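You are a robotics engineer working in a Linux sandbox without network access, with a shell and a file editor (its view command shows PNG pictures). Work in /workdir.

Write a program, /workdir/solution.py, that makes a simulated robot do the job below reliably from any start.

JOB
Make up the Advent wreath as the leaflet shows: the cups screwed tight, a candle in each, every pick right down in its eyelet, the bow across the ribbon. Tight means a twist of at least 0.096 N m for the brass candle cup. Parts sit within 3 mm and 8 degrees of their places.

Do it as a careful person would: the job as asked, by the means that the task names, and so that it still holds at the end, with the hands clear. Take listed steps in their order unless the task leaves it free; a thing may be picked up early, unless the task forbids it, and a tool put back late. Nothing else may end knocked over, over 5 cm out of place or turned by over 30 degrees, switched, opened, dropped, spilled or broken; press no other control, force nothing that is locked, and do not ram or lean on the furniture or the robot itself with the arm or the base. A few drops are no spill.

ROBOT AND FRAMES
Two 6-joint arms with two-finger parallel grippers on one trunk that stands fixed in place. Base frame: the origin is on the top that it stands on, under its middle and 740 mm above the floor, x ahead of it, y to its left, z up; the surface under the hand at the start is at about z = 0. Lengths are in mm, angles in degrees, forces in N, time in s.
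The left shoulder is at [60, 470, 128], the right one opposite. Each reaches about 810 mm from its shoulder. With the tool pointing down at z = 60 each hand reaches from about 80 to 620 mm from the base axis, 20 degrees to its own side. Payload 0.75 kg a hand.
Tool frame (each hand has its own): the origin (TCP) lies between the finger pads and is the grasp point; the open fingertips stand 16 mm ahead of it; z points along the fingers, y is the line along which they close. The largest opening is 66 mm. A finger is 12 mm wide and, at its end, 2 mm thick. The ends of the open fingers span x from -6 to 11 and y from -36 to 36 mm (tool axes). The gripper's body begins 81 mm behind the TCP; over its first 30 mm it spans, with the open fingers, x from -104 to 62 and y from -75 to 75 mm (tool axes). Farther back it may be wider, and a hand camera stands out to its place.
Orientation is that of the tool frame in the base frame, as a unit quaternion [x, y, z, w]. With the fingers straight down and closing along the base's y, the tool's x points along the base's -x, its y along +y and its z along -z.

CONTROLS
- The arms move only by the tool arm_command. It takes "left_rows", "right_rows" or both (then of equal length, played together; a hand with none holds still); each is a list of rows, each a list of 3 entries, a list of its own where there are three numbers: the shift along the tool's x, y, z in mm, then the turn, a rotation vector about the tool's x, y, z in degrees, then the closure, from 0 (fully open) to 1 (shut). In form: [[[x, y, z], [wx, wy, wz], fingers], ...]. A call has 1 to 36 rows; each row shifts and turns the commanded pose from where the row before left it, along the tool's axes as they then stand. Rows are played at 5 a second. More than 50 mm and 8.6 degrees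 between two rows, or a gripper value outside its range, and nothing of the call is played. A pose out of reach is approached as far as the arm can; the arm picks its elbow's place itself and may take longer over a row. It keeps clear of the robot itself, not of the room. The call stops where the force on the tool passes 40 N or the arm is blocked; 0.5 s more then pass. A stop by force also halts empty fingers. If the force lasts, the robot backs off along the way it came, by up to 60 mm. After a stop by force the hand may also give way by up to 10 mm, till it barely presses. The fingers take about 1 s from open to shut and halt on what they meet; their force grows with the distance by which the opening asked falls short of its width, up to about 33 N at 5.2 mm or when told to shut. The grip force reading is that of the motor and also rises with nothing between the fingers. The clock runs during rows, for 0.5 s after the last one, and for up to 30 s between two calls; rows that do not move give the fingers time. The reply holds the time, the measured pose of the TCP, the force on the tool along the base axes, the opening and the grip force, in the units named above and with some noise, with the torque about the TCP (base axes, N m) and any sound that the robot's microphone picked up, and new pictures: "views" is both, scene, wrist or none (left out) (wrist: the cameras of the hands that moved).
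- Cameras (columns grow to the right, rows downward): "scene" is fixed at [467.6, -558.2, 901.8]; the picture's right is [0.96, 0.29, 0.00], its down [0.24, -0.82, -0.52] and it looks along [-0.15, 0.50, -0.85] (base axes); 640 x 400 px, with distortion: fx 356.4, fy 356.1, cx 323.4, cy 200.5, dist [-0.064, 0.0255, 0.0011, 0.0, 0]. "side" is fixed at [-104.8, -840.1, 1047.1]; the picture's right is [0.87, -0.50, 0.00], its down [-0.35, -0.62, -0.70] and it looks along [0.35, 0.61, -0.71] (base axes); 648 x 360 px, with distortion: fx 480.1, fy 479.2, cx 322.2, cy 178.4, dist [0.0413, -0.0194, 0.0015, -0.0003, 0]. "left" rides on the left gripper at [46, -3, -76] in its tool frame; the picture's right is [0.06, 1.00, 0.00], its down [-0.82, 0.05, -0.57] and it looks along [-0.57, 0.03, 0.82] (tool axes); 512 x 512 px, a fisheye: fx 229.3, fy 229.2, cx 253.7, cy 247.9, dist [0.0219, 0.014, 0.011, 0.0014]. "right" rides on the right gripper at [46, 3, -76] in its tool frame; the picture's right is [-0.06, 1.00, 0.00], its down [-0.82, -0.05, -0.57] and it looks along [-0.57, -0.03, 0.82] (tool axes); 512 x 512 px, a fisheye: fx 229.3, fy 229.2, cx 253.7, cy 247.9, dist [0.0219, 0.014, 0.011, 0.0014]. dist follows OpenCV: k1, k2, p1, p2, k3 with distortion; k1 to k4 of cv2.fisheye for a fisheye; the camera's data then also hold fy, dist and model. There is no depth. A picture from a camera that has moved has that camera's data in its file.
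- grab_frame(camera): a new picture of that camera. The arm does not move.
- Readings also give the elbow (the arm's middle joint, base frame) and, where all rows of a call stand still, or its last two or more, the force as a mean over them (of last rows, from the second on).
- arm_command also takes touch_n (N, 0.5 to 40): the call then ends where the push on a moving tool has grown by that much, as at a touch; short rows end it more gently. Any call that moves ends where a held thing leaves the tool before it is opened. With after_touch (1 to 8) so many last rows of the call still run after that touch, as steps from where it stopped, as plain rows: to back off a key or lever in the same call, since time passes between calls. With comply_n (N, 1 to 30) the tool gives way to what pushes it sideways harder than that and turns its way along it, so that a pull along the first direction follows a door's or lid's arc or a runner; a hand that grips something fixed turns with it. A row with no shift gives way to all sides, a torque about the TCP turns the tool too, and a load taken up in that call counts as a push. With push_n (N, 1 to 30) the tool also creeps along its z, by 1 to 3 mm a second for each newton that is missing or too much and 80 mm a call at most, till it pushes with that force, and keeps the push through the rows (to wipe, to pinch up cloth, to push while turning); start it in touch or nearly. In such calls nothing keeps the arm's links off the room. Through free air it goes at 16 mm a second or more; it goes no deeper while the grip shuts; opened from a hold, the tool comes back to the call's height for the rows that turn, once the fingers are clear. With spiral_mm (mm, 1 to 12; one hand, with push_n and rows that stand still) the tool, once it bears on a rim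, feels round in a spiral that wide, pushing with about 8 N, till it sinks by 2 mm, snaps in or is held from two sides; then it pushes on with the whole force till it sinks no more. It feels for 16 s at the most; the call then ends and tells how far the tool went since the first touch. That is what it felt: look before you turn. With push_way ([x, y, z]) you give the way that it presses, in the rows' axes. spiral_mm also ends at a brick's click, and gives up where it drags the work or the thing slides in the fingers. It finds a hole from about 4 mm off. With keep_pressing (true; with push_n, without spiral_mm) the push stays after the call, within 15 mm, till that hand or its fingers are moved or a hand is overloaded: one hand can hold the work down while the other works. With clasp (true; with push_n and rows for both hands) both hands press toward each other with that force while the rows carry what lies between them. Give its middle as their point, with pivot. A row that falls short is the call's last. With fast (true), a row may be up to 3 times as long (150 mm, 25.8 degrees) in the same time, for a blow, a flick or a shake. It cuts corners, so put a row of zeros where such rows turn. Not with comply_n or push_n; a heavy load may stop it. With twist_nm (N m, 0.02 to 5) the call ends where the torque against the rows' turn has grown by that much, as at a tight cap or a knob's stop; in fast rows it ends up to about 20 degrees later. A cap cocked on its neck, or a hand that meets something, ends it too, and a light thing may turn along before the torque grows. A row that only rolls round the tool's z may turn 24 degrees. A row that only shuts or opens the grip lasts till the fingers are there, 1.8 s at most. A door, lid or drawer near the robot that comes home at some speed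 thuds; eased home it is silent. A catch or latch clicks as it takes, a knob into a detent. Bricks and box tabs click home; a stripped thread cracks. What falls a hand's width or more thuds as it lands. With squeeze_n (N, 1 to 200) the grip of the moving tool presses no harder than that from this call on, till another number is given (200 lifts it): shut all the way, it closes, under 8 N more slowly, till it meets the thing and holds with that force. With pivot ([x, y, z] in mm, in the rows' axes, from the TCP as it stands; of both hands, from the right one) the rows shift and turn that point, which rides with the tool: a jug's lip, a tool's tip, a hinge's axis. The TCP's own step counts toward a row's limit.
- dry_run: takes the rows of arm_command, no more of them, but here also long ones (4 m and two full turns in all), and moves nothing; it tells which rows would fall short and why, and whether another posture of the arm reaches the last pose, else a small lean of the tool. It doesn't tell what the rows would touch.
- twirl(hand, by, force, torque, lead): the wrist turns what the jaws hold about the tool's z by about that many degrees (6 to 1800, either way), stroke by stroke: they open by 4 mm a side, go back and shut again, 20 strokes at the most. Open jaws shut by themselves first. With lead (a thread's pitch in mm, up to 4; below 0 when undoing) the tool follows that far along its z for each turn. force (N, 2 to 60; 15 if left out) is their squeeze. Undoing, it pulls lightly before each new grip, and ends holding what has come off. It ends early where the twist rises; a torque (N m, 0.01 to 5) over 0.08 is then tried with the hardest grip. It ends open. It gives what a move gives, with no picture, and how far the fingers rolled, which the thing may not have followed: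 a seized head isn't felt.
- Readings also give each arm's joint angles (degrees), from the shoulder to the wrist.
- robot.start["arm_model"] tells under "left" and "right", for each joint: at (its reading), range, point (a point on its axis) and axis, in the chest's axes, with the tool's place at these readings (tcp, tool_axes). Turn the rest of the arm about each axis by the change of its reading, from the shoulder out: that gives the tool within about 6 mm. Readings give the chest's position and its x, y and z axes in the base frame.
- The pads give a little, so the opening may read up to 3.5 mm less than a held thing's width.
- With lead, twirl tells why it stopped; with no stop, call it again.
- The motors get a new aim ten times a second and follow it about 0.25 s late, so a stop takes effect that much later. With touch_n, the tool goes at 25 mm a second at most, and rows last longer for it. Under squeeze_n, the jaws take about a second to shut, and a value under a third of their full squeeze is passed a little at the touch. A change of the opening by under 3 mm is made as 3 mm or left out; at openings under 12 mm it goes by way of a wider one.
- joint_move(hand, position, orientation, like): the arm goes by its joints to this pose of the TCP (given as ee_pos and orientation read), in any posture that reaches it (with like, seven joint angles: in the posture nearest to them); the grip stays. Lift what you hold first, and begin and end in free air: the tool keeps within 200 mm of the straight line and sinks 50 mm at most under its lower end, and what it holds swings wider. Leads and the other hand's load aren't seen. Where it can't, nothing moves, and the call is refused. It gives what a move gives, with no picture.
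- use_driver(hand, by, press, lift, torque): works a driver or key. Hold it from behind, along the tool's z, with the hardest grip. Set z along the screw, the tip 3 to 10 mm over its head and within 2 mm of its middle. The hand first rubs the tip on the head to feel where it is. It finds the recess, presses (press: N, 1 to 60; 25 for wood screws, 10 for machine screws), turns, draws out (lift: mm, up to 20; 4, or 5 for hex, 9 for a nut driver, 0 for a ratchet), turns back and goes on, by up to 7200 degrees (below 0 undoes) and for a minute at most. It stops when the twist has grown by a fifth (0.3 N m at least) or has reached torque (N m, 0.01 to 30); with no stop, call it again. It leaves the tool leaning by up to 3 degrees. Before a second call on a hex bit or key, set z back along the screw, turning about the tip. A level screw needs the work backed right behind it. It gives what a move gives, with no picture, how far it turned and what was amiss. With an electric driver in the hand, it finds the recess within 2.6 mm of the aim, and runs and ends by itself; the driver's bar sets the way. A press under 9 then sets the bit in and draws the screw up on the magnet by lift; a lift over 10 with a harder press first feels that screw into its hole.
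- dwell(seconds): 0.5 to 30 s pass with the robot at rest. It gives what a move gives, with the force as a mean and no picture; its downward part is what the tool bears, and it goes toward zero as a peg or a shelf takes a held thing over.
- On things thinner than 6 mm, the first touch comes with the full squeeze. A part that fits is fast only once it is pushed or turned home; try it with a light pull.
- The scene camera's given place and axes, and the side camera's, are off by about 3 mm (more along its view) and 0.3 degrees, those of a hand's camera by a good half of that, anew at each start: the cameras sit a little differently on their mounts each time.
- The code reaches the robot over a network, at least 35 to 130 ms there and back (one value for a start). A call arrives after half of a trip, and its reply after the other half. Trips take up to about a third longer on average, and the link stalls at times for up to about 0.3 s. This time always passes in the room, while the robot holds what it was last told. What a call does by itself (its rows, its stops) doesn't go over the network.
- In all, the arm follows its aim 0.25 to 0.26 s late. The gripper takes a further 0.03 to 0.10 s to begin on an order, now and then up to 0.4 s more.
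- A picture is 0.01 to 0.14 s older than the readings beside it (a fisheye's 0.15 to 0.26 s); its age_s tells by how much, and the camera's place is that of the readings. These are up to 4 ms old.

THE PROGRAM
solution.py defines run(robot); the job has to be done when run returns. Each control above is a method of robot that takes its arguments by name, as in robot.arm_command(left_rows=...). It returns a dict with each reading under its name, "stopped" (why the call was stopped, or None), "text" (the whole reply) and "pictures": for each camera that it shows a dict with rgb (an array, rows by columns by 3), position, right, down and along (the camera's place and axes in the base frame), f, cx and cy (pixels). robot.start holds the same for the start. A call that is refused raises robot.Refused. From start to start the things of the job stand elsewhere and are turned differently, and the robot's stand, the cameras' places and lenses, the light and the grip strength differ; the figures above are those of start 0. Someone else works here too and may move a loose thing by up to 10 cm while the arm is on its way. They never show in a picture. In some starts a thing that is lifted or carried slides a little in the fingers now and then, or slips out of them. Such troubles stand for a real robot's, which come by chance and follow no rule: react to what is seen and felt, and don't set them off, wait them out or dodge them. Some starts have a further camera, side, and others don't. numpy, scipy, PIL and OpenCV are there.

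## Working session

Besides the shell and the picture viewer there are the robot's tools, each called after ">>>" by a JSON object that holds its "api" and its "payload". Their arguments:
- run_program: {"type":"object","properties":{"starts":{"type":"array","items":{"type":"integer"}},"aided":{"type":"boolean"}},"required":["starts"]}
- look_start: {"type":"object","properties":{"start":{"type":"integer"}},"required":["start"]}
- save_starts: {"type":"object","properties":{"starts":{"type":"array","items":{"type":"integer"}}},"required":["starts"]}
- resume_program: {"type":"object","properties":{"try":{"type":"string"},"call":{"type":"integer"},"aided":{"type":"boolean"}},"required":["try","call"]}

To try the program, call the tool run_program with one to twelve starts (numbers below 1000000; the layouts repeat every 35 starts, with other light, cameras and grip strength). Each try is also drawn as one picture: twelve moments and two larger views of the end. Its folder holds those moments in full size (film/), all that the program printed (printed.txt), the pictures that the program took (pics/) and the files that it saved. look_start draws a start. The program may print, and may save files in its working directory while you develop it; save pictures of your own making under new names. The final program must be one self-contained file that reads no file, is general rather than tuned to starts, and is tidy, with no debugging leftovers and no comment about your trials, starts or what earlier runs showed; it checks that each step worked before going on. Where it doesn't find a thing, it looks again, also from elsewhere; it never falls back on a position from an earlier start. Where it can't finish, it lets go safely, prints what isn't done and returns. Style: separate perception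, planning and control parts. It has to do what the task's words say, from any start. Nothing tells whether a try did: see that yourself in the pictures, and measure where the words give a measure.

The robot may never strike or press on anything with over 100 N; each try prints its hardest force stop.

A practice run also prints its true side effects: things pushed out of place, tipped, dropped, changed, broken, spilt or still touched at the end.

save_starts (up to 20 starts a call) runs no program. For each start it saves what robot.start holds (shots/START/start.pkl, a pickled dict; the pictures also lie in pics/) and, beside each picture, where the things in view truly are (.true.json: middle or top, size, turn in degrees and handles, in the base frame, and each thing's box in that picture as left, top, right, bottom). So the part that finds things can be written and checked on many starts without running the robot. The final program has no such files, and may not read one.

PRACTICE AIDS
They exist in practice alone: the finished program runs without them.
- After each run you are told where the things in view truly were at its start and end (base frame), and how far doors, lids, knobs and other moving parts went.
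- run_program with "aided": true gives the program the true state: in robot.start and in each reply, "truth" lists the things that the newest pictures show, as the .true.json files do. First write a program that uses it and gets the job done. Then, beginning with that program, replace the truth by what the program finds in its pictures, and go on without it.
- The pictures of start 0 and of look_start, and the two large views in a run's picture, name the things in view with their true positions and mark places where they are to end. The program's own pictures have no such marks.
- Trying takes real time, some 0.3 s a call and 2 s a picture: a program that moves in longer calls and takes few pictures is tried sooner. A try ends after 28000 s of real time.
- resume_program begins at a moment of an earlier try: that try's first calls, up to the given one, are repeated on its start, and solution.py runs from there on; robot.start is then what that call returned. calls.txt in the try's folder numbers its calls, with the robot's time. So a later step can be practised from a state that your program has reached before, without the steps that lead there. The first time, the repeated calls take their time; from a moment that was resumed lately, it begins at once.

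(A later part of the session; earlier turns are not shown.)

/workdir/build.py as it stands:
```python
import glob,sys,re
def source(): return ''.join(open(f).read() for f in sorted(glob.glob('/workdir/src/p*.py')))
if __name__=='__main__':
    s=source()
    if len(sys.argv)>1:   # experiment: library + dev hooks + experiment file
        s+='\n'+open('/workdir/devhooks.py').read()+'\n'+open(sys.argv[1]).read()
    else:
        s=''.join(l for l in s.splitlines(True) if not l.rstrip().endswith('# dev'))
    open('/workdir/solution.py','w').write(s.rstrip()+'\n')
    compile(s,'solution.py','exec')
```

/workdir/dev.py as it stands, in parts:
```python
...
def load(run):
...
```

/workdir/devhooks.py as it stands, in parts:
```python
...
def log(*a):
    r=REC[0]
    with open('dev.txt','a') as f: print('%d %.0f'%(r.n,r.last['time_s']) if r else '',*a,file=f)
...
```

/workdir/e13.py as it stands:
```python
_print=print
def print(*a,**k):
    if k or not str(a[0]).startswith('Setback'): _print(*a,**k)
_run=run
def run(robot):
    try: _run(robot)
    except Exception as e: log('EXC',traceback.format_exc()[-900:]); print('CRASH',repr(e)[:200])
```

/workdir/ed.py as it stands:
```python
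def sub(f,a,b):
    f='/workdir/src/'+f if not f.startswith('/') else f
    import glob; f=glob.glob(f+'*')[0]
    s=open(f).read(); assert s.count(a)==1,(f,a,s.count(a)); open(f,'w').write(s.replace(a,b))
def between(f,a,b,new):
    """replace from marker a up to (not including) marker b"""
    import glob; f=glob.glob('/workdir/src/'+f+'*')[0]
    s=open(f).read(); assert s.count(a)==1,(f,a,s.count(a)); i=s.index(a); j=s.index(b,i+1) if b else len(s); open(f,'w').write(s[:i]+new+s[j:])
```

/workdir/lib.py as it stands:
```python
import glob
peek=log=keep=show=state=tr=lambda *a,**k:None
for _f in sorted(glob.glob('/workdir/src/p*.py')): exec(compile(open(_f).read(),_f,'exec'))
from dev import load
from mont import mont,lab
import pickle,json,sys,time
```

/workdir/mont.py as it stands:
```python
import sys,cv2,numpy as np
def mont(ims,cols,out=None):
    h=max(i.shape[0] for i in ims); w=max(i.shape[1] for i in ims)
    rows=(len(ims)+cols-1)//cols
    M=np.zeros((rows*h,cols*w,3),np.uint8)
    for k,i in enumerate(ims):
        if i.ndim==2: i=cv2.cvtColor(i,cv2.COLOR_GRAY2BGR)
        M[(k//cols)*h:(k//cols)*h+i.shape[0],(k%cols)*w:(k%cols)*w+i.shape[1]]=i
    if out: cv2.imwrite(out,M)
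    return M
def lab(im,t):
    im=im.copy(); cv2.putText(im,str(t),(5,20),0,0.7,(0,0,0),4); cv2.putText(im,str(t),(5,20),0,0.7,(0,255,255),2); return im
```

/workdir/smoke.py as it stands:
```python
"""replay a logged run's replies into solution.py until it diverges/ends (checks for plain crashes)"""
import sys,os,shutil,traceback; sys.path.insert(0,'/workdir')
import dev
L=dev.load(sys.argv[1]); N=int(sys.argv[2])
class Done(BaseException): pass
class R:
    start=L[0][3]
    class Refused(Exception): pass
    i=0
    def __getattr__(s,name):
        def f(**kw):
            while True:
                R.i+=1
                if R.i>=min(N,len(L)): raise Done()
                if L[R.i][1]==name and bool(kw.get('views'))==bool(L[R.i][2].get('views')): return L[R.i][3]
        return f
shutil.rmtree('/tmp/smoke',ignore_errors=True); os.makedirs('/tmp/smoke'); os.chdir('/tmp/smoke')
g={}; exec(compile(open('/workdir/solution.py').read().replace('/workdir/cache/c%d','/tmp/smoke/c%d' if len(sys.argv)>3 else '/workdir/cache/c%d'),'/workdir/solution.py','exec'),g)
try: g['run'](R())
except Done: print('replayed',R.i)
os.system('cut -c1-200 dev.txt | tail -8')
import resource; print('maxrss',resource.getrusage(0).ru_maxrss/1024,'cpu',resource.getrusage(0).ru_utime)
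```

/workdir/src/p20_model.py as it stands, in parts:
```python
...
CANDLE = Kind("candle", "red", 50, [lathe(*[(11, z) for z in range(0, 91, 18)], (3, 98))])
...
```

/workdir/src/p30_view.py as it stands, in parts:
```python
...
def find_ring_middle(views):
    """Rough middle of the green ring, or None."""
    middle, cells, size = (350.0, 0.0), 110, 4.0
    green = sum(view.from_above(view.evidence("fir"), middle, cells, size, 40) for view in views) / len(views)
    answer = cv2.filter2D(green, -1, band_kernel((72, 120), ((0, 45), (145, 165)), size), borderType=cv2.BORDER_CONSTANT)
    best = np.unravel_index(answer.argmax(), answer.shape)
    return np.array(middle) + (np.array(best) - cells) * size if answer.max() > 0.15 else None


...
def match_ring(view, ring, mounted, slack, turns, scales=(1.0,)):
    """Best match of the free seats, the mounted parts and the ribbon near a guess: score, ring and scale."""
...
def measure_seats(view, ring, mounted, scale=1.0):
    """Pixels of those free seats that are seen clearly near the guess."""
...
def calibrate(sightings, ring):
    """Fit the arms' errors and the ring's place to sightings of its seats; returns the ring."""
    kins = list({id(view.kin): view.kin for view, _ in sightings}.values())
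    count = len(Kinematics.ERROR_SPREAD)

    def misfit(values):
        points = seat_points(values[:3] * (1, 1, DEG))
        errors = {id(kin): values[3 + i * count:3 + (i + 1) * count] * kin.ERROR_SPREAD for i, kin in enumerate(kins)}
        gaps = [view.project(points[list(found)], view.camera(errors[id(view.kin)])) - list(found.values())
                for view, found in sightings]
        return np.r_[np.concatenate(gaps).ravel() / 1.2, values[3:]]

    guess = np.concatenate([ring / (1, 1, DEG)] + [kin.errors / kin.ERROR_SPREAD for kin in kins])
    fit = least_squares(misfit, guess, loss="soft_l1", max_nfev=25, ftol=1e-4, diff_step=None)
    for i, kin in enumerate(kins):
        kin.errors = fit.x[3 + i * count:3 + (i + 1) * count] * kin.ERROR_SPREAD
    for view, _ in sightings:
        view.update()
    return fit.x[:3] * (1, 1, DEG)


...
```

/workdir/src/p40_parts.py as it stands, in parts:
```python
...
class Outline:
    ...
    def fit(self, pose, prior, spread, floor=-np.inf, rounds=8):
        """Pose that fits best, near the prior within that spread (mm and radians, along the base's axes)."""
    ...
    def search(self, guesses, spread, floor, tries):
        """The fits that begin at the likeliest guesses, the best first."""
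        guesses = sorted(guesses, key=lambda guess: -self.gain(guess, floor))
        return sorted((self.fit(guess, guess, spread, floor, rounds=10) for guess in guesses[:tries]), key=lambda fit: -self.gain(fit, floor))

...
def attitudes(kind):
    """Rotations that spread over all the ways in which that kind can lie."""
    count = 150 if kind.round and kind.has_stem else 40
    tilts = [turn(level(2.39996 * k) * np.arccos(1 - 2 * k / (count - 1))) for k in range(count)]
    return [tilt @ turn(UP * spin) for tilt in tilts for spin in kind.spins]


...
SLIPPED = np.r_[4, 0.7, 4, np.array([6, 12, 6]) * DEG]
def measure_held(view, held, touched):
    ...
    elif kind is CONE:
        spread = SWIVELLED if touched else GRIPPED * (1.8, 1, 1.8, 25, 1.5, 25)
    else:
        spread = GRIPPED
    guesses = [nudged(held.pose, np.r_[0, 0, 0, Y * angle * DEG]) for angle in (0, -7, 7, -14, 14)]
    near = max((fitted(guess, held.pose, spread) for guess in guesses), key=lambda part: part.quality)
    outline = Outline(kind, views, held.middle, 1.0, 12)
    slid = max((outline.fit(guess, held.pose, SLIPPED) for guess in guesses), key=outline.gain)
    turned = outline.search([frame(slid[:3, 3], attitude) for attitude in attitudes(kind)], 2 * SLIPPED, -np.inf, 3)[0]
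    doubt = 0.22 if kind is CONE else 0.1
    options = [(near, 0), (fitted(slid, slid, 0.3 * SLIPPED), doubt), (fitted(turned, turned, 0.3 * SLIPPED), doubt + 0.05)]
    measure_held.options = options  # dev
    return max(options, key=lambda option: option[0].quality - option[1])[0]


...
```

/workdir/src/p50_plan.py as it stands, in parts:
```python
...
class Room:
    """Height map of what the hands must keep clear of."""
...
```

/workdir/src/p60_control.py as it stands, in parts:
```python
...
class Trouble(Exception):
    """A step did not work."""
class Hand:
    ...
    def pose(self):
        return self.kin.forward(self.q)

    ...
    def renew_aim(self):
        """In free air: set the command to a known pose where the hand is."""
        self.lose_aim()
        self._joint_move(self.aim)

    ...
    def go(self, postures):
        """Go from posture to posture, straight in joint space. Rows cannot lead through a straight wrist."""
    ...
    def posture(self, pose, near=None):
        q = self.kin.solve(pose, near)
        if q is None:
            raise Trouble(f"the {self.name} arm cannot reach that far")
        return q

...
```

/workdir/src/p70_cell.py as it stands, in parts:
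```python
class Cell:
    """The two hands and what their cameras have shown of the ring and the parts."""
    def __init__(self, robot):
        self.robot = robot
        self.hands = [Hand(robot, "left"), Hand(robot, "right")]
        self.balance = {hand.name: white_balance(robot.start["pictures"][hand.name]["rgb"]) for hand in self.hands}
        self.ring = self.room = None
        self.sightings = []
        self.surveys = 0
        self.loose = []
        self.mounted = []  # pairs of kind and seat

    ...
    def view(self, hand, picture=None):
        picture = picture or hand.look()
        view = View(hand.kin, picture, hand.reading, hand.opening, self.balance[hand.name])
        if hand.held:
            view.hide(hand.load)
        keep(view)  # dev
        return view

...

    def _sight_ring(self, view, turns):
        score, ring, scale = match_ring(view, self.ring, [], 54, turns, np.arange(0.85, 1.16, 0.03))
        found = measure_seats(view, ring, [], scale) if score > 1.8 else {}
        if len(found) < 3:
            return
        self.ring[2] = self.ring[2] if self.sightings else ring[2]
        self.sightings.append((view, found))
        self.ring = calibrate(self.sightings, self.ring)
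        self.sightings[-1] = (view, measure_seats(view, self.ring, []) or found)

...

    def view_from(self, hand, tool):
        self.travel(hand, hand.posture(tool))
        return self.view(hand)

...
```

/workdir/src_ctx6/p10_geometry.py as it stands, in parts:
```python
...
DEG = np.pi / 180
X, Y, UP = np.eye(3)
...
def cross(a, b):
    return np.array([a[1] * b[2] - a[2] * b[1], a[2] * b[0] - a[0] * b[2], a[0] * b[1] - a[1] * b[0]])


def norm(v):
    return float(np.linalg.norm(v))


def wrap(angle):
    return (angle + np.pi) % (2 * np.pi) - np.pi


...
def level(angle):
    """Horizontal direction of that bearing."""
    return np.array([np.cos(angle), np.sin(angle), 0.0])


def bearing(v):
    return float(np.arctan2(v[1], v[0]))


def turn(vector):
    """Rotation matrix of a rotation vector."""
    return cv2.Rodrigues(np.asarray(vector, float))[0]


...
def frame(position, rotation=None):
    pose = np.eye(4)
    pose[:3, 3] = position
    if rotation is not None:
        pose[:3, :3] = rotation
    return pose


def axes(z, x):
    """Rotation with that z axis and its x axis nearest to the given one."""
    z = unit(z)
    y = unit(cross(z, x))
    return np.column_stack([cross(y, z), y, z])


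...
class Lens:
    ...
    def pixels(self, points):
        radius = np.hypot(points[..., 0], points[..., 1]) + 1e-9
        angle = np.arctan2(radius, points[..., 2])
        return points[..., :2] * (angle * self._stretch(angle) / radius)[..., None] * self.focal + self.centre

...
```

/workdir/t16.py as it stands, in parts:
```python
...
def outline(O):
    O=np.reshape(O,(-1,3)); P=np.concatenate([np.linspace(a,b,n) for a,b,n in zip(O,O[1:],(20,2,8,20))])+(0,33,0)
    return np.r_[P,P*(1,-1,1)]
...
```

```bash
cd /workdir && tail -n +31 v/o1.txt; tail -n +31 v/o2.txt; (python t43.py red > v/o1.txt & python t43.py brown > v/o2.txt; wait); head -30 v/o1.txt; head -20 v/o2.txt
```

```text
022_start8 1284 gold bauble pick 70 -> gold bauble T66 q0.70 [ 1.  -2.8 -1. ]
022_start8 1549 gold bauble pick 56 -> gold bauble T56 q0.71 [ 1.9 -1.8 -1.1]
023_start37 256 gold bauble pick 70 -> gold bauble T64 q0.83 [ 8.6  6.5 -3.1]
023_start58 62 brass candle cup 32 -> cup T32 q0.89 [ 6.3 -2.9 -0.6]
cup 50 [ 1.8 -0.9 -1.6  8.6] [4.7 2.5 1.2 0.3] 7.826287642481336
gold bauble 39 [ 0.1 -0.4 -0.2  7.8] [2.3 2.2 0.7 0.1] 7.520417339917111
022_start8 1284 gold bauble pick 70 -> gold bauble T66 q0.81 [ 1.  -2.7 -0.9]
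022_start8 1549 gold bauble pick 56 -> gold bauble T56 q0.81 [ 1.9 -1.8 -1.1]
023_start37 256 gold bauble pick 70 -> gold bauble T64 q0.88 [ 8.7  6.5 -3.1]
023_start58 62 brass candle cup 32 -> cup T32 q0.90 [ 6.4 -2.9 -0.6]
cup 50 [ 1.8 -0.9 -1.6  8.9] [4.7 2.5 1.2 0.2] 8.23898592102886
gold bauble 39 [ 0.1 -0.4 -0.2  8.5] [2.3 2.2 0.7 0.1] 8.357754677583864
022_start16 1051 red bauble pick 0 -> bow T158 q0.30 [-32.6  -0.2  28.1]
022_start16 1202 stiff bow pick 34 -> bow T28 q0.86 [-4.2  2.  -6.4]
022_start23 1137 red bauble pick 66 -> red bauble T68 q0.87 [ 1.5 -5.6 -1.7]
022_start23 1205 red bauble pick 69 -> red bauble T69 q0.90 [-0.1 -4.2  0.3]
022_start3 1141 advent candle 90 -> candle T90 q0.96 [ 4.8 -4.2 -0.4]
023_start41 61 stiff bow pick 95 -> bow T95 q0.79 [ 1.8 -1.2  2.5]
023_start68 397 stiff bow pick 34 -> bow T34 q0.87 [ 3.1 -0.9 -1.9]
red bauble 16 [ 0.5 -1.4 -1.1  8.7] [3.6 2.8 0.8 0.1] 8.537713102593282
bow 7 [ 1.6 -0.   1.6  8.5] [2.7 1.1 1.  0.4] 8.004136362316675
candle 34 [ 2.1 -1.3 -0.7  8.8] [4.7 3.2 1.4 0.3] 8.240010021600288
022_start8 980 pine cone pick 70 -> pine cone T72 q0.56 [ 2.8  0.6 -0.4]
023_start53 225 pine cone pick 88 -> pine cone T90 q0.67 [-0.7  5.4  0.4]
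pine cone 20 [ 0.2 -0.9 -0.7  7.4] [3.9 2.8 1.2 0.3] 6.6242186965672145
```

```bash
cd /workdir && grep -h misfit runs/02[0-3]*/dev.txt | awk '{printf "%.2f ",$4}'; grep -n "errors" src/p10_geometry.py; python - <<'E'
from dev import load
import numpy as np
for r in ('022_start0','022_start8','023_start44','023_start68'):
    L=load(r); prev=None
    for n,name,kw,e in L[:420]:
        T=e.get('truth')
        if not T or not e.get('pictures'): continue
        cur=[np.array(t['centre']) for t in T if 'cup' in t['name'] and t['centre'][2]<32]
        if prev is None: prev=cur
        for c in cur:
            if min(np.linalg.norm(c-p) for p in prev)>20: print(r,n,e['time_s'],c,e['left_ee_pos'],e['right_ee_pos']); prev.append(c)
E
```

```text
0.44 0.28 0.29 0.25 0.42 0.28 0.28 0.32 0.28 0.30 0.30 0.28 0.28 0.24 0.30 0.26 0.33 0.28 0.32 0.32 0.31 0.29 0.26 0.32 0.25 123:    """One arm's chain of six joints, with the errors of its encoders and of its camera's mount."""
142:        self.errors = np.zeros(len(self.ERROR_SPREAD))
172:    def joint_errors(self, torques, errors=None):
173:        errors = self.errors if errors is None else errors
174:        return errors[:6] + np.r_[0, errors[6:10], 0] * torques
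176:    def mount(self, errors=None):
177:        errors = self.errors if errors is None else errors
178:        return nudged(self.nominal_mount, errors[10:16])
023_start44 67 164.0 [355. 230.  28.] [327.0, 264.6, 85.3] [282.6, -379.2, 227.2]
023_start68 223 466.8 [272. 322.  28.] [329.6, 265.9, 100.6] [288.8, -382.9, 230.8]
```

```bash
cd /workdir && python - <<'E'
from ed import *
sub('p30',"    return fit.x[:3] * (1, 1, DEG)\n","    return fit.x[:3] * (1, 1, DEG), 1.2 * float(np.abs(fit.fun[:-count * len(kins)]).mean())\n")
sub('p30',"returns the ring.","returns the ring and the misfit in pixels.")
between('p70',"    def _sight_ring","    def view_from",'''    def _sight_ring(self, view, sightings):
        """Add the seats that this view shows to the sightings, and bring the calibration up to date."""
        if not sightings:
            middle = find_ring_middle([view])
            self.ring[:2] = self.ring[:2] if middle is None else middle
        turns = np.arange(-12, 13, 2) if sightings else np.arange(0, 360, 2)
        score, ring, scale = match_ring(view, self.ring, [], 54, turns * DEG, np.arange(0.85, 1.16, 0.03))
        found = measure_seats(view, ring, [], scale) if score > 1.8 else {}
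        if len(found) > 2:
            self.ring, _ = calibrate([*sightings, (view, found)], self.ring if sightings else ring)
            sightings.append((view, measure_seats(view, self.ring, []) or found))

    def _circle_ring(self, hand, sightings):
        """Look at the ring in postures that differ in every joint."""
        for back, z, pitch, lean, roll in ((10, 170, 0, 0, 0), (50, 125, 0, 0, 70), (10, 120, 35, 0, 0),
                                           (50, 125, 0, 0, -70), (40, 130, 10, 25, 0), (40, 130, 10, -25, 0)):
            way = self.ring[:2] - hand.kin.shoulder[:2]
            outward = level(bearing(way))
            spot = hand.kin.shoulder + outward * min(norm(way) - back, 545 + 200 * np.sin(pitch * DEG))
            rotation = turn(outward * lean * DEG) @ turn(cross(outward, UP) * pitch * DEG) @ axes(-UP, -outward)
            hand.go([hand.posture(frame((*spot[:2], z if sightings else 170), rotation @ turn(UP * roll * DEG)))])
            self._sight_ring(self.view(hand), sightings)
        hand.go([hand.rest_posture])

    def calibrate(self):
        """Find the ring, and the arms' errors from looks at it."""
        self.ring, sightings = np.r_[Room.MIDDLE, 0.0], []
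        for hand in self.hands:
            self._sight_ring(self.view(hand, self.robot.start["pictures"][hand.name]), sightings)
            hand.renew_aim()
        self.hands[0].go([self.hands[0].rest_posture])
        for _ in range(3):
            for hand in self.hands[::-1]:
                self._circle_ring(hand, sightings)
            if all(sum(view.kin is hand.kin for view, _ in sightings) > 3 for hand in self.hands):
                self.ring, misfit = calibrate(sightings, self.ring)
                log('misfit', misfit, len(sightings), self.ring)  # dev
                if misfit < 1.2:
                    self.room = Room(self.ring, [hand.kin.shoulder for hand in self.hands])
                    return
            sightings = []
            for hand in self.hands:
                hand.kin.errors = 0 * hand.kin.errors
        raise Trouble("the ring is not to be seen")

''')
sub('p70',"        self.sightings = []\n","")
sub('p40',"""    turned = outline.search([frame(slid[:3, 3], attitude) for attitude in attitudes(kind)], 2 * SLIPPED, -np.inf, 3)[0]
""","""    rotations = [rotation for rotation in attitudes(kind) if kind is not CANDLE or rotation[:, 2] @ held.pose[:3, 2] > 0]
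    turned = outline.search([frame(slid[:3, 3], rotation) for rotation in rotations], 2 * SLIPPED, -np.inf, 3)[0]
""")
E
cat > t44.py <<'E'
# first two sightings on all saved starts
from lib import *
class R: pass
for s in range(int(sys.argv[1]),35,2):
    r=R(); r.start=pickle.load(open(f'shots/{s}/start.pkl','rb')); c=Cell(r); c.ring=np.r_[Room.MIDDLE,0.]; S=[]
    for h in c.hands: c._sight_ring(c.view(h,r.start['pictures'][h.name]),S)
    t=[t for t in json.load(open(glob.glob(f'shots/{s}/pics/*scene.true.json')[0]))['things'] if t['name']=='fir ring'][0]
    print(s,[len(f) for v,f in S],(c.ring[:2]-t['centre'][:2]).round(),'%.0f'%(wrap(c.ring[2]-(t['yaw']-90)*DEG)/DEG),end=' | ')
E
(python t44.py 0 > v/o1.txt & python t44.py 1; wait; cat v/o1.txt); grep -rn "find_ring_middle" src | cut -c1-120
```

```text
1 [8, 10] [ 1. -4.] -1 | 3 [7, 7] [-4.  3.] -1 | 5 [6, 9] [-1.  4.] 0 | 7 [7, 8] [-2. -1.] 1 | 9 [6, 9] [ 3. -4.] 4 | 11 [7, 8] [ 6. -3.] -1 | 13 [5, 7] [-0.  2.] 1 | 15 [9, 10] [-3.  1.] -3 | 17 [8, 8] [-2. -6.] 4 | 19 [7, 8] [-7.  1.] 1 | 21 [5, 8] [-2.  2.] 3 | 23 [5, 9] [-2. -2.] -1 | 25 [5, 8] [ 1. -6.] -0 | 27 [8, 11] [-3. -2.] -1 | 29 [5, 10] [-1. -1.] 0 | 31 [6, 8] [1. 0.] 0 | 33 [10, 11] [1. 2.] 1 | 0 [7, 8] [-1.  3.] 1 | 2 [9, 9] [ 1. -2.] -0 | 4 [8, 9] [-1. -1.] 1 | 6 [5, 7] [-2. -3.] -2 | 8 [9, 9] [ 2. -6.] 2 | 10 [6, 9] [ 2. -6.] 2 | 12 [8, 8] [-8. -2.] 0 | 14 [6, 8] [-2.  3.] -0 | 16 [6, 7] [-4.  1.] 1 | 18 [5, 9] [-7.  4.] 1 | 20 [6, 7] [-2. -2.] -2 | 22 [5, 9] [ 1. -4.] 0 | 24 [6, 9] [-6.  5.] 0 | 26 [6, 9] [-2.  1.] 0 | 28 [7, 8] [-1.  2.] 1 | 30 [6, 9] [-0. -4.] 3 | 32 [8, 9] [-3.  1.] -0 | 34 [6, 10] [-3.  2.] 0 | src/p70_cell.py:71:            middle = find_ring_middle([view])
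src/p70_cell.py:125:            middle = find_ring_middle([view])
src/p30_view.py:146:def find_ring_middle(views):
```

```bash
cd /workdir && sed -i 's/find_ring_middle(\[view\])/find_ring_middle(view)/; s/def find_ring_middle(views)/def find_ring_middle(view)/; s/green = sum(view.from_above(view.evidence("fir"), middle, cells, size, 40) for view in views) \/ len(views)/green = view.from_above(view.evidence("fir"), middle, cells, size, 40)/' src/p30*.py src/p70*.py && python build.py e13.py && python smoke.py 023_start44 120 nocache | tail -9 | cut -c1-150; grep misfit /tmp/smoke/dev.txt; rm -rf src_ctx7; cp -r src src_ctx7; df -h /workdir | tail -1
```

```text
67 164 grasp left cost 0.0 13.0 24.0
70 174    hover cup [384.3 160.6  28.7] T0 q0.78
74 181    at [-126.4  112.6   -2.6]
75 183    closed l [254.3 273.8  68.7] F [-1.3  0.8 -2.2] op 27.2 22.6 
79 193    held moved [ 0.1  0.   0.1  0.  -0.1 -0. ] tip [-139.9    0.    99.9] op 27.2 0.08 0.11 0.16
79 193    held cup [-146.4    0.    85.3] T156 q0.08
79 193 TROUBLE the cup is not seen clearly in the hand
replayed 120
maxrss 267.390625 cpu 42.750909
29 63 misfit 0.25250253727577215 14 [375.2 -47.3   3.2]
/dev/vda        252G  5.1G   77G   7% /
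```

>>> {"api": "run_program", "payload": {"starts": [75,84,91,94,102,70,79,92,93,73], "aided": true}}

```text
start 75: the program ran to its end; ended at 2308 s after 1446 calls; force stops 0; side effects: none; picture: runs/024_start75/film.png
truly, at the start (base frame, mm): fir ring middle [382.0, 22.0, 32.0], turned -85.0 degrees; advent candle middle [448.0, 209.0, 63.0], turned -85.0 degrees; advent candle middle [443.0, 268.0, 63.0], turned -85.0 degrees; advent candle middle [437.0, 328.0, 63.0], turned -85.0 degrees; advent candle middle [432.0, 388.0, 63.0], turned -85.0 degrees; red bauble pick middle [461.0, -162.0, 40.0], turned -85.0 degrees; pine cone pick middle [468.0, -241.0, 45.0], turned -85.0 degrees; gold bauble pick middle [476.0, -321.0, 40.0], turned -85.0 degrees; gold bauble pick middle [372.0, -170.0, 40.0], turned -85.0 degrees; red bauble pick middle [379.0, -250.0, 40.0], turned -85.0 degrees; pine cone pick middle [419.0, -302.0, 43.0], turned 11.0 degrees; stiff bow pick middle [238.0, -264.0, 24.0], turned 10.0 degrees; brass candle cup middle [323.0, 199.0, 28.0], turned 26.0 degrees; brass candle cup middle [314.0, 320.0, 28.0], turned 106.0 degrees; brass candle cup middle [220.0, 247.0, 28.0], turned 94.0 degrees; brass candle cup middle [230.0, 424.0, 17.0], turned -1.0 degrees
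truly, at the end (base frame, mm): fir ring middle [381.0, 25.0, 32.0], turned -89.0 degrees; advent candle middle [313.0, -43.0, 107.0], turned -155.0 degrees; advent candle middle [447.0, -41.0, 107.0], turned -137.0 degrees; advent candle middle [445.0, 93.0, 107.0], turned -135.0 degrees; advent candle middle [311.0, 92.0, 107.0], turned -135.0 degrees; red bauble pick middle [356.0, -67.0, 52.0], turned -134.0 degrees; pine cone pick middle [405.0, -66.0, 57.0], turned -77.0 degrees; gold bauble pick middle [470.0, 51.0, 52.0], turned -42.0 degrees; gold bauble pick middle [471.0, 2.0, 52.0], turned -89.0 degrees; red bauble pick middle [353.0, 116.0, 52.0], turned -70.0 degrees; pine cone pick middle [403.0, 117.0, 57.0], turned -1.0 degrees; stiff bow pick middle [284.0, 24.0, 44.0], turned -89.0 degrees; brass candle cup middle [313.0, -43.0, 60.0], turned -6.0 degrees; brass candle cup middle [445.0, 93.0, 60.0], turned 96.0 degrees; brass candle cup middle [447.0, -41.0, 60.0], turned 119.0 degrees; brass candle cup middle [311.0, 92.0, 60.0], turned -26.0 degrees
The wreath is made up.

start 84: the program ran to its end; ended at 2382 s after 1476 calls; force stops 0; side effects: none; picture: runs/024_start84/film.png
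truly, at the start (base frame, mm): fir ring middle [351.0, -7.0, 32.0], turned -179.0 degrees; advent candle middle [442.0, 195.0, 63.0], turned -91.0 degrees; advent candle middle [443.0, 255.0, 63.0], turned -91.0 degrees; advent candle middle [444.0, 315.0, 63.0], turned -91.0 degrees; advent candle middle [445.0, 375.0, 63.0], turned -91.0 degrees; red bauble pick middle [451.0, -202.0, 38.0], turned -3.0 degrees; pine cone pick middle [415.0, -255.0, 45.0], turned -91.0 degrees; gold bauble pick middle [403.0, -358.0, 38.0], turned -46.0 degrees; gold bauble pick middle [326.0, -174.0, 40.0], turned -91.0 degrees; red bauble pick middle [325.0, -254.0, 40.0], turned -91.0 degrees; pine cone pick middle [293.0, -313.0, 43.0], turned 0.0 degrees; stiff bow pick middle [109.0, -267.0, 18.0], turned -94.0 degrees; brass candle cup middle [380.0, 190.0, 28.0], turned 45.0 degrees; brass candle cup middle [335.0, 346.0, 28.0], turned 4.0 degrees; brass candle cup middle [278.0, 234.0, 28.0], turned -11.0 degrees; brass candle cup middle [251.0, 334.0, 28.0], turned 74.0 degrees
truly, at the end (base frame, mm): fir ring middle [349.0, -12.0, 32.0], turned -180.0 degrees; advent candle middle [281.0, 57.0, 107.0], turned -151.0 degrees; advent candle middle [282.0, -78.0, 107.0], turned -160.0 degrees; advent candle middle [416.0, -77.0, 107.0], turned 129.0 degrees; advent candle middle [416.0, 57.0, 107.0], turned -135.0 degrees; red bauble pick middle [257.0, 14.0, 52.0], turned 72.0 degrees; pine cone pick middle [257.0, -35.0, 57.0], turned -23.0 degrees; gold bauble pick middle [374.0, -102.0, 52.0], turned -62.0 degrees; gold bauble pick middle [324.0, -102.0, 52.0], turned -62.0 degrees; red bauble pick middle [441.0, 15.0, 52.0], turned -56.0 degrees; pine cone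 pick middle [440.0, -34.0, 57.0], turned 76.0 degrees; stiff bow pick middle [348.0, 85.0, 44.0], turned 179.0 degrees; brass candle cup middle [281.0, 57.0, 60.0], turned -50.0 degrees; brass candle cup middle [416.0, -77.0, 60.0], turned -8.0 degrees; brass candle cup middle [282.0, -78.0, 60.0], turned -69.0 degrees; brass candle cup middle [416.0, 57.0, 60.0], turned 58.0 degrees
The wreath is made up.

start 91: the program ran to its end; ended at 2439 s after 1606 calls; force stops 0; side effects: none; picture: runs/024_start91/film.png
truly, at the start (base frame, mm): fir ring middle [367.0, 5.0, 32.0], turned -91.0 degrees; advent candle middle [452.0, 184.0, 63.0], turned -91.0 degrees; advent candle middle [453.0, 244.0, 63.0], turned -91.0 degrees; advent candle middle [454.0, 304.0, 63.0], turned -91.0 degrees; advent candle middle [455.0, 364.0, 63.0], turned -91.0 degrees; red bauble pick middle [427.0, -186.0, 40.0], turned -91.0 degrees; pine cone pick middle [426.0, -266.0, 45.0], turned -91.0 degrees; gold bauble pick middle [402.0, -340.0, 38.0], turned -69.0 degrees; gold bauble pick middle [337.0, -185.0, 40.0], turned -91.0 degrees; red bauble pick middle [336.0, -265.0, 40.0], turned -91.0 degrees; pine cone pick middle [298.0, -320.0, 43.0], turned -165.0 degrees; stiff bow pick middle [180.0, -230.0, 18.0], turned -175.0 degrees; brass candle cup middle [338.0, 189.0, 28.0], turned -108.0 degrees; brass candle cup middle [309.0, 332.0, 28.0], turned 109.0 degrees; brass candle cup middle [217.0, 217.0, 28.0], turned -178.0 degrees; brass candle cup middle [247.0, 426.0, 19.0], turned -76.0 degrees
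truly, at the end (base frame, mm): fir ring middle [360.0, 7.0, 32.0], turned -91.0 degrees; advent candle middle [292.0, 76.0, 107.0], turned -114.0 degrees; advent candle middle [289.0, -58.0, 107.0], turned -156.0 degrees; advent candle middle [424.0, -61.0, 107.0], turned -138.0 degrees; advent candle middle [427.0, 73.0, 107.0], turned -134.0 degrees; red bauble pick middle [332.0, -84.0, 52.0], turned -180.0 degrees; pine cone pick middle [381.0, -85.0, 57.0], turned -69.0 degrees; gold bauble pick middle [451.0, 30.0, 52.0], turned 6.0 degrees; gold bauble pick middle [449.0, -19.0, 52.0], turned -85.0 degrees; red bauble pick middle [335.0, 100.0, 52.0], turned -108.0 degrees; pine cone pick middle [385.0, 99.0, 57.0], turned -121.0 degrees; stiff bow pick middle [263.0, 9.0, 44.0], turned -91.0 degrees; brass candle cup middle [290.0, -58.0, 60.0], turned -142.0 degrees; brass candle cup middle [427.0, 73.0, 60.0], turned 100.0 degrees; brass candle cup middle [424.0, -61.0, 60.0], turned 146.0 degrees; brass candle cup middle [292.0, 76.0, 60.0], turned -13.0 degrees
The wreath is made up.

start 94: the program ran to its end; ended at 3667 s after 1942 calls; force stops 0; side effects: none; picture: runs/024_start94/film.png
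truly, at the start (base frame, mm): fir ring middle [344.0, -10.0, 32.0], turned -91.0 degrees; advent candle middle [430.0, 169.0, 63.0], turned -91.0 degrees; advent candle middle [431.0, 229.0, 63.0], turned -91.0 degrees; advent candle middle [432.0, 289.0, 63.0], turned -91.0 degrees; advent candle middle [433.0, 349.0, 63.0], turned -91.0 degrees; red bauble pick middle [425.0, -208.0, 39.0], turned 32.0 degrees; pine cone pick middle [402.0, -281.0, 45.0], turned -91.0 degrees; gold bauble pick middle [383.0, -381.0, 39.0], turned -144.0 degrees; gold bauble pick middle [314.0, -199.0, 40.0], turned -91.0 degrees; red bauble pick middle [312.0, -279.0, 40.0], turned -91.0 degrees; pine cone pick middle [286.0, -339.0, 43.0], turned 166.0 degrees; stiff bow pick middle [163.0, -239.0, 30.0], turned 142.0 degrees; brass candle cup middle [355.0, 182.0, 28.0], turned 144.0 degrees; brass candle cup middle [335.0, 325.0, 28.0], turned -87.0 degrees; brass candle cup middle [149.0, 212.0, 20.0], turned 63.0 degrees; brass candle cup middle [201.0, 305.0, 28.0], turned -102.0 degrees
truly, at the end (base frame, mm): fir ring middle [342.0, -8.0, 32.0], turned -92.0 degrees; advent candle middle [430.0, 169.0, 63.0], turned -91.0 degrees; advent candle middle [431.0, 229.0, 63.0], turned -91.0 degrees; advent candle middle [432.0, 289.0, 63.0], turned -91.0 degrees; advent candle middle [434.0, 349.0, 63.0], turned -91.0 degrees; red bauble pick middle [494.0, -211.0, 32.0], turned 138.0 degrees; pine cone pick middle [362.0, -100.0, 57.0], turned -85.0 degrees; gold bauble pick middle [432.0, 14.0, 52.0], turned 11.0 degrees; gold bauble pick middle [431.0, -35.0, 52.0], turned -106.0 degrees; red bauble pick middle [313.0, -99.0, 52.0], turned -61.0 degrees; pine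 cone pick middle [367.0, 83.0, 57.0], turned -173.0 degrees; stiff bow pick middle [163.0, -239.0, 30.0], turned 142.0 degrees; brass candle cup middle [271.0, -73.0, 60.0], turned 99.0 degrees; brass candle cup middle [409.0, 57.0, 60.0], turned -127.0 degrees; brass candle cup middle [405.0, -77.0, 60.0], turned 175.0 degrees; brass candle cup middle [275.0, 61.0, 60.0], turned -104.0 degrees
Giving up: the red bauble could not be fitted.
Not done: red bauble, bow, candle, candle, candle, candle.

start 102: the program ran to its end; ended at 2681 s after 1675 calls; force stops 0; side effects: none; picture: runs/024_start102/film.png
truly, at the start (base frame, mm): fir ring middle [348.0, -25.0, 32.0], turned -90.0 degrees; advent candle middle [432.0, 155.0, 63.0], turned -90.0 degrees; advent candle middle [432.0, 215.0, 63.0], turned -90.0 degrees; advent candle middle [432.0, 275.0, 63.0], turned -90.0 degrees; advent candle middle [432.0, 335.0, 63.0], turned -90.0 degrees; red bauble pick middle [411.0, -215.0, 40.0], turned -90.0 degrees; pine cone pick middle [411.0, -295.0, 45.0], turned -90.0 degrees; gold bauble pick middle [430.0, -393.0, 39.0], turned -119.0 degrees; gold bauble pick middle [321.0, -215.0, 40.0], turned -90.0 degrees; red bauble pick middle [321.0, -295.0, 40.0], turned -90.0 degrees; pine cone pick middle [320.0, -375.0, 45.0], turned -90.0 degrees; stiff bow pick middle [221.0, -236.0, 28.0], turned -45.0 degrees; brass candle cup middle [363.0, 145.0, 28.0], turned -92.0 degrees; brass candle cup middle [351.0, 237.0, 28.0], turned 24.0 degrees; brass candle cup middle [131.0, 183.0, 19.0], turned -34.0 degrees; brass candle cup middle [179.0, 280.0, 28.0], turned -70.0 degrees
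truly, at the end (base frame, mm): fir ring middle [346.0, -24.0, 32.0], turned -92.0 degrees; advent candle middle [274.0, -89.0, 107.0], turned -156.0 degrees; advent candle middle [409.0, -93.0, 107.0], turned 133.0 degrees; advent candle middle [279.0, 45.0, 107.0], turned -126.0 degrees; advent candle middle [413.0, 41.0, 107.0], turned 143.0 degrees; red bauble pick middle [316.0, -115.0, 52.0], turned -59.0 degrees; pine cone pick middle [365.0, -116.0, 57.0], turned -86.0 degrees; gold bauble pick middle [436.0, -2.0, 52.0], turned -157.0 degrees; gold bauble pick middle [435.0, -51.0, 52.0], turned -62.0 degrees; red bauble pick middle [322.0, 69.0, 52.0], turned -79.0 degrees; pine cone pick middle [371.0, 67.0, 57.0], turned -74.0 degrees; stiff bow pick middle [249.0, -21.0, 44.0], turned -93.0 degrees; brass candle cup middle [274.0, -89.0, 60.0], turned -137.0 degrees; brass candle cup middle [409.0, -93.0, 60.0], turned -78.0 degrees; brass candle cup middle [413.0, 41.0, 60.0], turned -46.0 degrees; brass candle cup middle [278.0, 45.0, 60.0], turned -50.0 degrees
The wreath is made up.

start 70: the program ran to its end; ended at 3201 s after 2116 calls; force stops 0; side effects: none; picture: runs/024_start70/film.png
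truly, at the start (base frame, mm): fir ring middle [376.0, -64.0, 32.0], turned -94.0 degrees; advent candle middle [470.0, 110.0, 63.0], turned -94.0 degrees; advent candle middle [474.0, 170.0, 63.0], turned -94.0 degrees; advent candle middle [478.0, 230.0, 63.0], turned -94.0 degrees; advent candle middle [481.0, 290.0, 63.0], turned -94.0 degrees; red bauble pick middle [453.0, -273.0, 38.0], turned -33.0 degrees; pine cone pick middle [422.0, -338.0, 45.0], turned -94.0 degrees; gold bauble pick middle [417.0, -418.0, 40.0], turned -94.0 degrees; gold bauble pick middle [338.0, -252.0, 40.0], turned -94.0 degrees; red bauble pick middle [333.0, -332.0, 40.0], turned -94.0 degrees; pine cone pick middle [298.0, -398.0, 43.0], turned -85.0 degrees; stiff bow pick middle [164.0, -303.0, 18.0], turned 3.0 degrees; brass candle cup middle [377.0, 136.0, 28.0], turned -94.0 degrees; brass candle cup middle [409.0, 198.0, 28.0], turned -17.0 degrees; brass candle cup middle [306.0, 149.0, 28.0], turned -2.0 degrees; brass candle cup middle [203.0, 306.0, 20.0], turned 166.0 degrees
truly, at the end (base frame, mm): fir ring middle [372.0, -73.0, 32.0], turned -100.0 degrees; advent candle middle [293.0, -128.0, 107.0], turned -131.0 degrees; advent candle middle [425.0, -151.0, 107.0], turned 150.0 degrees; advent candle middle [447.0, -18.0, 107.0], turned -130.0 degrees; advent candle middle [315.0, 4.0, 107.0], turned -130.0 degrees; red bauble pick middle [330.0, -159.0, 52.0], turned 5.0 degrees; pine cone pick middle [379.0, -168.0, 57.0], turned -76.0 degrees; gold bauble pick middle [465.0, -64.0, 52.0], turned -17.0 degrees; gold bauble pick middle [456.0, -113.0, 52.0], turned -77.0 degrees; red bauble pick middle [361.0, 22.0, 52.0], turned -92.0 degrees;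 pine cone pick middle [410.0, 13.0, 57.0], turned 2.0 degrees; stiff bow pick middle [276.0, -57.0, 44.0], turned 80.0 degrees; brass candle cup middle [292.0, -128.0, 60.0], turned -124.0 degrees; brass candle cup middle [447.0, -18.0, 60.0], turned -61.0 degrees; brass candle cup middle [425.0, -151.0, 60.0], turned -25.0 degrees; brass candle cup middle [315.0, 4.0, 60.0], turned -49.0 degrees
The wreath is made up.

start 79: the program ran to its end; ended at 2355 s after 1388 calls; force stops 0; side effects: none; picture: runs/024_start79/film.png
truly, at the start (base frame, mm): fir ring middle [380.0, -51.0, 32.0], turned -89.0 degrees; advent candle middle [458.0, 131.0, 63.0], turned -89.0 degrees; advent candle middle [456.0, 191.0, 63.0], turned -89.0 degrees; advent candle middle [455.0, 251.0, 63.0], turned -89.0 degrees; advent candle middle [453.0, 311.0, 63.0], turned -89.0 degrees; red bauble pick middle [469.0, -261.0, 39.0], turned 18.0 degrees; pine cone pick middle [449.0, -319.0, 45.0], turned -89.0 degrees; gold bauble pick middle [451.0, -399.0, 40.0], turned -89.0 degrees; gold bauble pick middle [357.0, -241.0, 40.0], turned -89.0 degrees; red bauble pick middle [359.0, -321.0, 40.0], turned -89.0 degrees; pine cone pick middle [361.0, -401.0, 45.0], turned -89.0 degrees; stiff bow pick middle [198.0, -322.0, 19.0], turned 6.0 degrees; brass candle cup middle [387.0, 157.0, 28.0], turned 25.0 degrees; brass candle cup middle [345.0, 288.0, 28.0], turned 132.0 degrees; brass candle cup middle [260.0, 152.0, 28.0], turned -69.0 degrees; brass candle cup middle [264.0, 271.0, 28.0], turned -89.0 degrees
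truly, at the end (base frame, mm): fir ring middle [380.0, -48.0, 32.0], turned -92.0 degrees; advent candle middle [458.0, 131.0, 63.0], turned -89.0 degrees; advent candle middle [457.0, 191.0, 63.0], turned -89.0 degrees; advent candle middle [455.0, 251.0, 63.0], turned -89.0 degrees; advent candle middle [454.0, 311.0, 63.0], turned -89.0 degrees; red bauble pick middle [610.0, -327.0, 11.0], turned -113.0 degrees; pine cone pick middle [398.0, -140.0, 57.0], turned -60.0 degrees; gold bauble pick middle [470.0, -27.0, 52.0], turned -28.0 degrees; gold bauble pick middle [468.0, -76.0, 52.0], turned -79.0 degrees; red bauble pick middle [349.0, -138.0, 52.0], turned -45.0 degrees; pine cone pick middle [406.0, 43.0, 57.0], turned -93.0 degrees; stiff bow pick middle [198.0, -322.0, 19.0], turned 6.0 degrees; brass candle cup middle [307.0, -112.0, 60.0], turned 5.0 degrees; brass candle cup middle [447.0, 17.0, 60.0], turned 34.0 degrees; brass candle cup middle [442.0, -118.0, 60.0], turned -89.0 degrees; brass candle cup middle [313.0, 22.0, 60.0], turned -98.0 degrees
Giving up: the red bauble could not be fitted.
Not done: red bauble, bow, candle, candle, candle, candle.

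start 92: the program ran to its end; ended at 2476 s after 1601 calls; force stops 0; side effects: none; picture: runs/024_start92/film.png
truly, at the start (base frame, mm): fir ring middle [362.0, -1.0, 32.0], turned -89.0 degrees; advent candle middle [442.0, 180.0, 63.0], turned -89.0 degrees; advent candle middle [441.0, 240.0, 63.0], turned -89.0 degrees; advent candle middle [440.0, 300.0, 63.0], turned -89.0 degrees; advent candle middle [440.0, 360.0, 63.0], turned -89.0 degrees; red bauble pick middle [428.0, -190.0, 40.0], turned -89.0 degrees; pine cone pick middle [429.0, -270.0, 45.0], turned -89.0 degrees; gold bauble pick middle [408.0, -374.0, 38.0], turned 64.0 degrees; gold bauble pick middle [338.0, -192.0, 40.0], turned -89.0 degrees; red bauble pick middle [304.0, -243.0, 38.0], turned -174.0 degrees; pine cone pick middle [321.0, -360.0, 44.0], turned -50.0 degrees; stiff bow pick middle [250.0, -161.0, 30.0], turned 170.0 degrees; brass candle cup middle [347.0, 198.0, 28.0], turned -89.0 degrees; brass candle cup middle [380.0, 284.0, 28.0], turned 112.0 degrees; brass candle cup middle [253.0, 211.0, 28.0], turned 152.0 degrees; brass candle cup middle [191.0, 380.0, 28.0], turned -162.0 degrees
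truly, at the end (base frame, mm): fir ring middle [355.0, -4.0, 32.0], turned -93.0 degrees; advent candle middle [282.0, -68.0, 107.0], turned -149.0 degrees; advent candle middle [417.0, -74.0, 107.0], turned -139.0 degrees; advent candle middle [422.0, 60.0, 107.0], turned -122.0 degrees; advent candle middle [288.0, 66.0, 107.0], turned -119.0 degrees; red bauble pick middle [324.0, -95.0, 52.0], turned -150.0 degrees; pine cone pick middle [373.0, -96.0, 57.0], turned -64.0 degrees; gold bauble pick middle [445.0, 17.0, 52.0], turned 132.0 degrees; gold bauble pick middle [443.0, -32.0, 52.0], turned -91.0 degrees; red bauble pick middle [332.0, 89.0, 52.0], turned -136.0 degrees; pine cone pick middle [381.0, 87.0, 57.0], turned 16.0 degrees; stiff bow pick middle [259.0, 0.0, 62.0], turned -92.0 degrees; brass candle cup middle [282.0, -68.0, 60.0], turned -124.0 degrees; brass candle cup middle [423.0, 60.0, 60.0], turned 76.0 degrees; brass candle cup middle [417.0, -74.0, 60.0], turned 103.0 degrees; brass candle cup middle [288.0, 66.0, 60.0], turned 165.0 degrees
The wreath is made up.

start 93: the program ran to its end; ended at 3154 s after 1911 calls; force stops 4, the hardest at 59 N; side effects: none; picture: runs/024_start93/film.png
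truly, at the start (base frame, mm): fir ring middle [364.0, -42.0, 32.0], turned -92.0 degrees; advent candle middle [453.0, 135.0, 63.0], turned -92.0 degrees; advent candle middle [455.0, 195.0, 63.0], turned -92.0 degrees; advent candle middle [457.0, 255.0, 63.0], turned -92.0 degrees; advent candle middle [459.0, 315.0, 63.0], turned -92.0 degrees; red bauble pick middle [434.0, -213.0, 39.0], turned 137.0 degrees; pine cone pick middle [453.0, -284.0, 43.0], turned 137.0 degrees; gold bauble pick middle [439.0, -395.0, 38.0], turned -14.0 degrees; gold bauble pick middle [330.0, -231.0, 40.0], turned -92.0 degrees; red bauble pick middle [327.0, -311.0, 40.0], turned -92.0 degrees; pine cone pick middle [286.0, -404.0, 43.0], turned -133.0 degrees; stiff bow pick middle [187.0, -268.0, 20.0], turned 19.0 degrees; brass candle cup middle [330.0, 174.0, 28.0], turned 122.0 degrees; brass candle cup middle [352.0, 257.0, 28.0], turned 58.0 degrees; brass candle cup middle [172.0, 194.0, 20.0], turned -139.0 degrees; brass candle cup middle [245.0, 341.0, 28.0], turned -133.0 degrees
truly, at the end (base frame, mm): fir ring middle [365.0, -43.0, 32.0], turned -92.0 degrees; advent candle middle [293.0, -108.0, 107.0], turned -156.0 degrees; advent candle middle [428.0, -113.0, 107.0], turned 142.0 degrees; advent candle middle [433.0, 21.0, 107.0], turned -127.0 degrees; advent candle middle [299.0, 27.0, 107.0], turned -137.0 degrees; red bauble pick middle [335.0, -134.0, 52.0], turned -20.0 degrees; pine cone pick middle [384.0, -136.0, 57.0], turned 166.0 degrees; gold bauble pick middle [456.0, -22.0, 52.0], turned 59.0 degrees; gold bauble pick middle [454.0, -71.0, 52.0], turned -96.0 degrees; red bauble pick middle [343.0, 50.0, 52.0], turned -109.0 degrees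; pine cone pick middle [391.0, 48.0, 57.0], turned -126.0 degrees; stiff bow pick middle [268.0, -39.0, 44.0], turned -91.0 degrees; brass candle cup middle [293.0, -107.0, 60.0], turned 90.0 degrees; brass candle cup middle [427.0, -113.0, 60.0], turned 1.0 degrees; brass candle cup middle [433.0, 21.0, 60.0], turned -57.0 degrees; brass candle cup middle [299.0, 27.0, 60.0], turned 178.0 degrees
The wreath is made up.

start 73: the program ran to its end; ended at 2080 s after 1304 calls; force stops 0; side effects: none; picture: runs/024_start73/film.png
truly, at the start (base frame, mm): fir ring middle [350.0, -16.0, 32.0], turned -89.0 degrees; advent candle middle [429.0, 166.0, 63.0], turned -89.0 degrees; advent candle middle [428.0, 226.0, 63.0], turned -89.0 degrees; advent candle middle [426.0, 286.0, 63.0], turned -89.0 degrees; advent candle middle [425.0, 346.0, 63.0], turned -89.0 degrees; red bauble pick middle [416.0, -205.0, 40.0], turned -89.0 degrees; pine cone pick middle [418.0, -285.0, 45.0], turned -89.0 degrees; gold bauble pick middle [420.0, -365.0, 40.0], turned -89.0 degrees; gold bauble pick middle [326.0, -206.0, 40.0], turned -89.0 degrees; red bauble pick middle [328.0, -286.0, 40.0], turned -89.0 degrees; pine cone pick middle [369.0, -337.0, 43.0], turned -119.0 degrees; stiff bow pick middle [198.0, -299.0, 30.0], turned 100.0 degrees; brass candle cup middle [367.0, 196.0, 28.0], turned -93.0 degrees; brass candle cup middle [367.0, 307.0, 28.0], turned -84.0 degrees; brass candle cup middle [255.0, 197.0, 28.0], turned 73.0 degrees; brass candle cup middle [174.0, 318.0, 28.0], turned -136.0 degrees
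truly, at the end (base frame, mm): fir ring middle [351.0, -25.0, 32.0], turned -93.0 degrees; advent candle middle [279.0, -89.0, 107.0], turned -166.0 degrees; advent candle middle [413.0, -95.0, 107.0], turned 128.0 degrees; advent candle middle [419.0, 39.0, 107.0], turned -121.0 degrees; advent candle middle [285.0, 45.0, 107.0], turned -133.0 degrees; red bauble pick middle [320.0, -115.0, 52.0], turned -62.0 degrees; pine cone pick middle [369.0, -117.0, 57.0], turned -84.0 degrees; gold bauble pick middle [442.0, -4.0, 52.0], turned -43.0 degrees; gold bauble pick middle [440.0, -53.0, 52.0], turned -75.0 degrees; red bauble pick middle [329.0, 68.0, 52.0], turned -73.0 degrees; pine cone pick middle [378.0, 66.0, 57.0], turned -137.0 degrees; stiff bow pick middle [254.0, -20.0, 44.0], turned 87.0 degrees; brass candle cup middle [279.0, -89.0, 60.0], turned -171.0 degrees; brass candle cup middle [419.0, 39.0, 60.0], turned -120.0 degrees; brass candle cup middle [413.0, -95.0, 60.0], turned 51.0 degrees; brass candle cup middle [285.0, 45.0, 60.0], turned -177.0 degrees
The wreath is made up.
```

```bash
cd /workdir
grep -H -E "TROUBLE|EXC|handover" runs/024*/dev.txt | sed -E 's/runs.024_start//; s/.dev.txt//; s/  +/ /g' | cut -c1-140
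```

```text
102:431 754 TROUBLE the seat for the cup is not to be seen
70:503 808 TROUBLE the cup is not between the fingers
70:580 950 TROUBLE the right arm cannot reach that far
70:1175 1784 TROUBLE the pine cone does not go into its seat
70:1445 2147 TROUBLE the left arm refuses to move: it found no way there; nothing moved
70:1518 2286 handover to right -3.0 33.0 [290. -0. 200.] [65.4 6.4 98.8 -7.8 30. 26. ]
75:1045 1649 TROUBLE the red bauble does not sit right
79:413 683 handover to right -4.0 100.0 [190. 0. 270.] [ 67.7 -3.3 100. 28.3 37.9 24. ]
79:427 715 handover to left 13.0 24.0 [190. 0. 200.] [ 68. 0.3 108.3 34.8 29.4 -24.5]
79:584 937 TROUBLE the cup is not between the fingers
79:675 1096 TROUBLE the left arm stopped in row 1 (left hand): the held thing left the tool; the commanded pose is now the measured one
79:1163 1893 TROUBLE neither hand can get at the red bauble
79:1210 1992 TROUBLE neither hand can get at the red bauble
79:1257 2089 TROUBLE neither hand can get at the red bauble
79:1334 2248 TROUBLE neither hand can get at the red bauble
79:1381 2343 TROUBLE neither hand can get at the red bauble
84:1090 1730 handover to left 1.0 0.0 [190. 0. 200.] [ 75.5 -0.3 107.6 -5.4 27. -43.8]
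84:1091 1733 TROUBLE the right arm stopped in row 5 (right hand): the held thing left the tool; the commanded pose is now the measured one
84:1149 1853 handover to left 1.0 0.0 [190. 0. 200.] [ 75.5 -0.3 107.6 -5.4 27. -43.8]
84:1359 2191 handover to right -28.0 115.0 [190. -0. 200.] [ 76.9 0.4 105.9 -11.5 30.3 21. ]
84:1377 2231 handover to left 22.0 45.0 [290. -0. 200.] [65.3 8.1 94.3 -5.8 37.5 38.7]
91:526 825 TROUBLE the cup is not between the fingers
92:830 1371 handover to left -3.0 33.0 [290. -0. 270.] [46.8 18.8 72. 52.7 75.9 65.7]
93:412 684 TROUBLE the cup is not between the fingers
93:1257 1944 TROUBLE the red bauble does not sit right
93:1432 2271 TROUBLE the right arm stopped in row 4 (right hand): the force on the tool passed its limit at 48 N (the readings are from afte
93:1486 2385 TROUBLE the right arm stopped in row 4 (right hand): the force on the tool passed its limit at 59 N (the readings are from afte
93:1540 2504 TROUBLE the right arm stopped in row 4 (right hand): the force on the tool passed its limit at 48 N (the readings are from afte
93:1596 2634 TROUBLE the right arm stopped in row 4 (right hand): the force on the tool passed its limit at 47 N (the readings are from afte
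93:1655 2767 handover to left 1.0 0.0 [290. -0. 200.] [55.9 11.4 89.8 29.5 48. 72. ]
94:243 442 handover to right -4.0 100.0 [290. -0. 200.] [48.9 20.7 78.6 46.3 69.8 37.5]
94:257 475 handover to left 13.0 24.0 [290. -0. 200.] [65.5 6.2 99.3 -8.3 29.1 33.9]
94:1318 2239 TROUBLE no red bauble is to be seen
94:1465 2564 TROUBLE no red bauble is to be seen
94:1613 2907 TROUBLE no red bauble is to be seen
94:1787 3323 TROUBLE no red bauble is to be seen
94:1934 3649 TROUBLE no red bauble is to be seen
```

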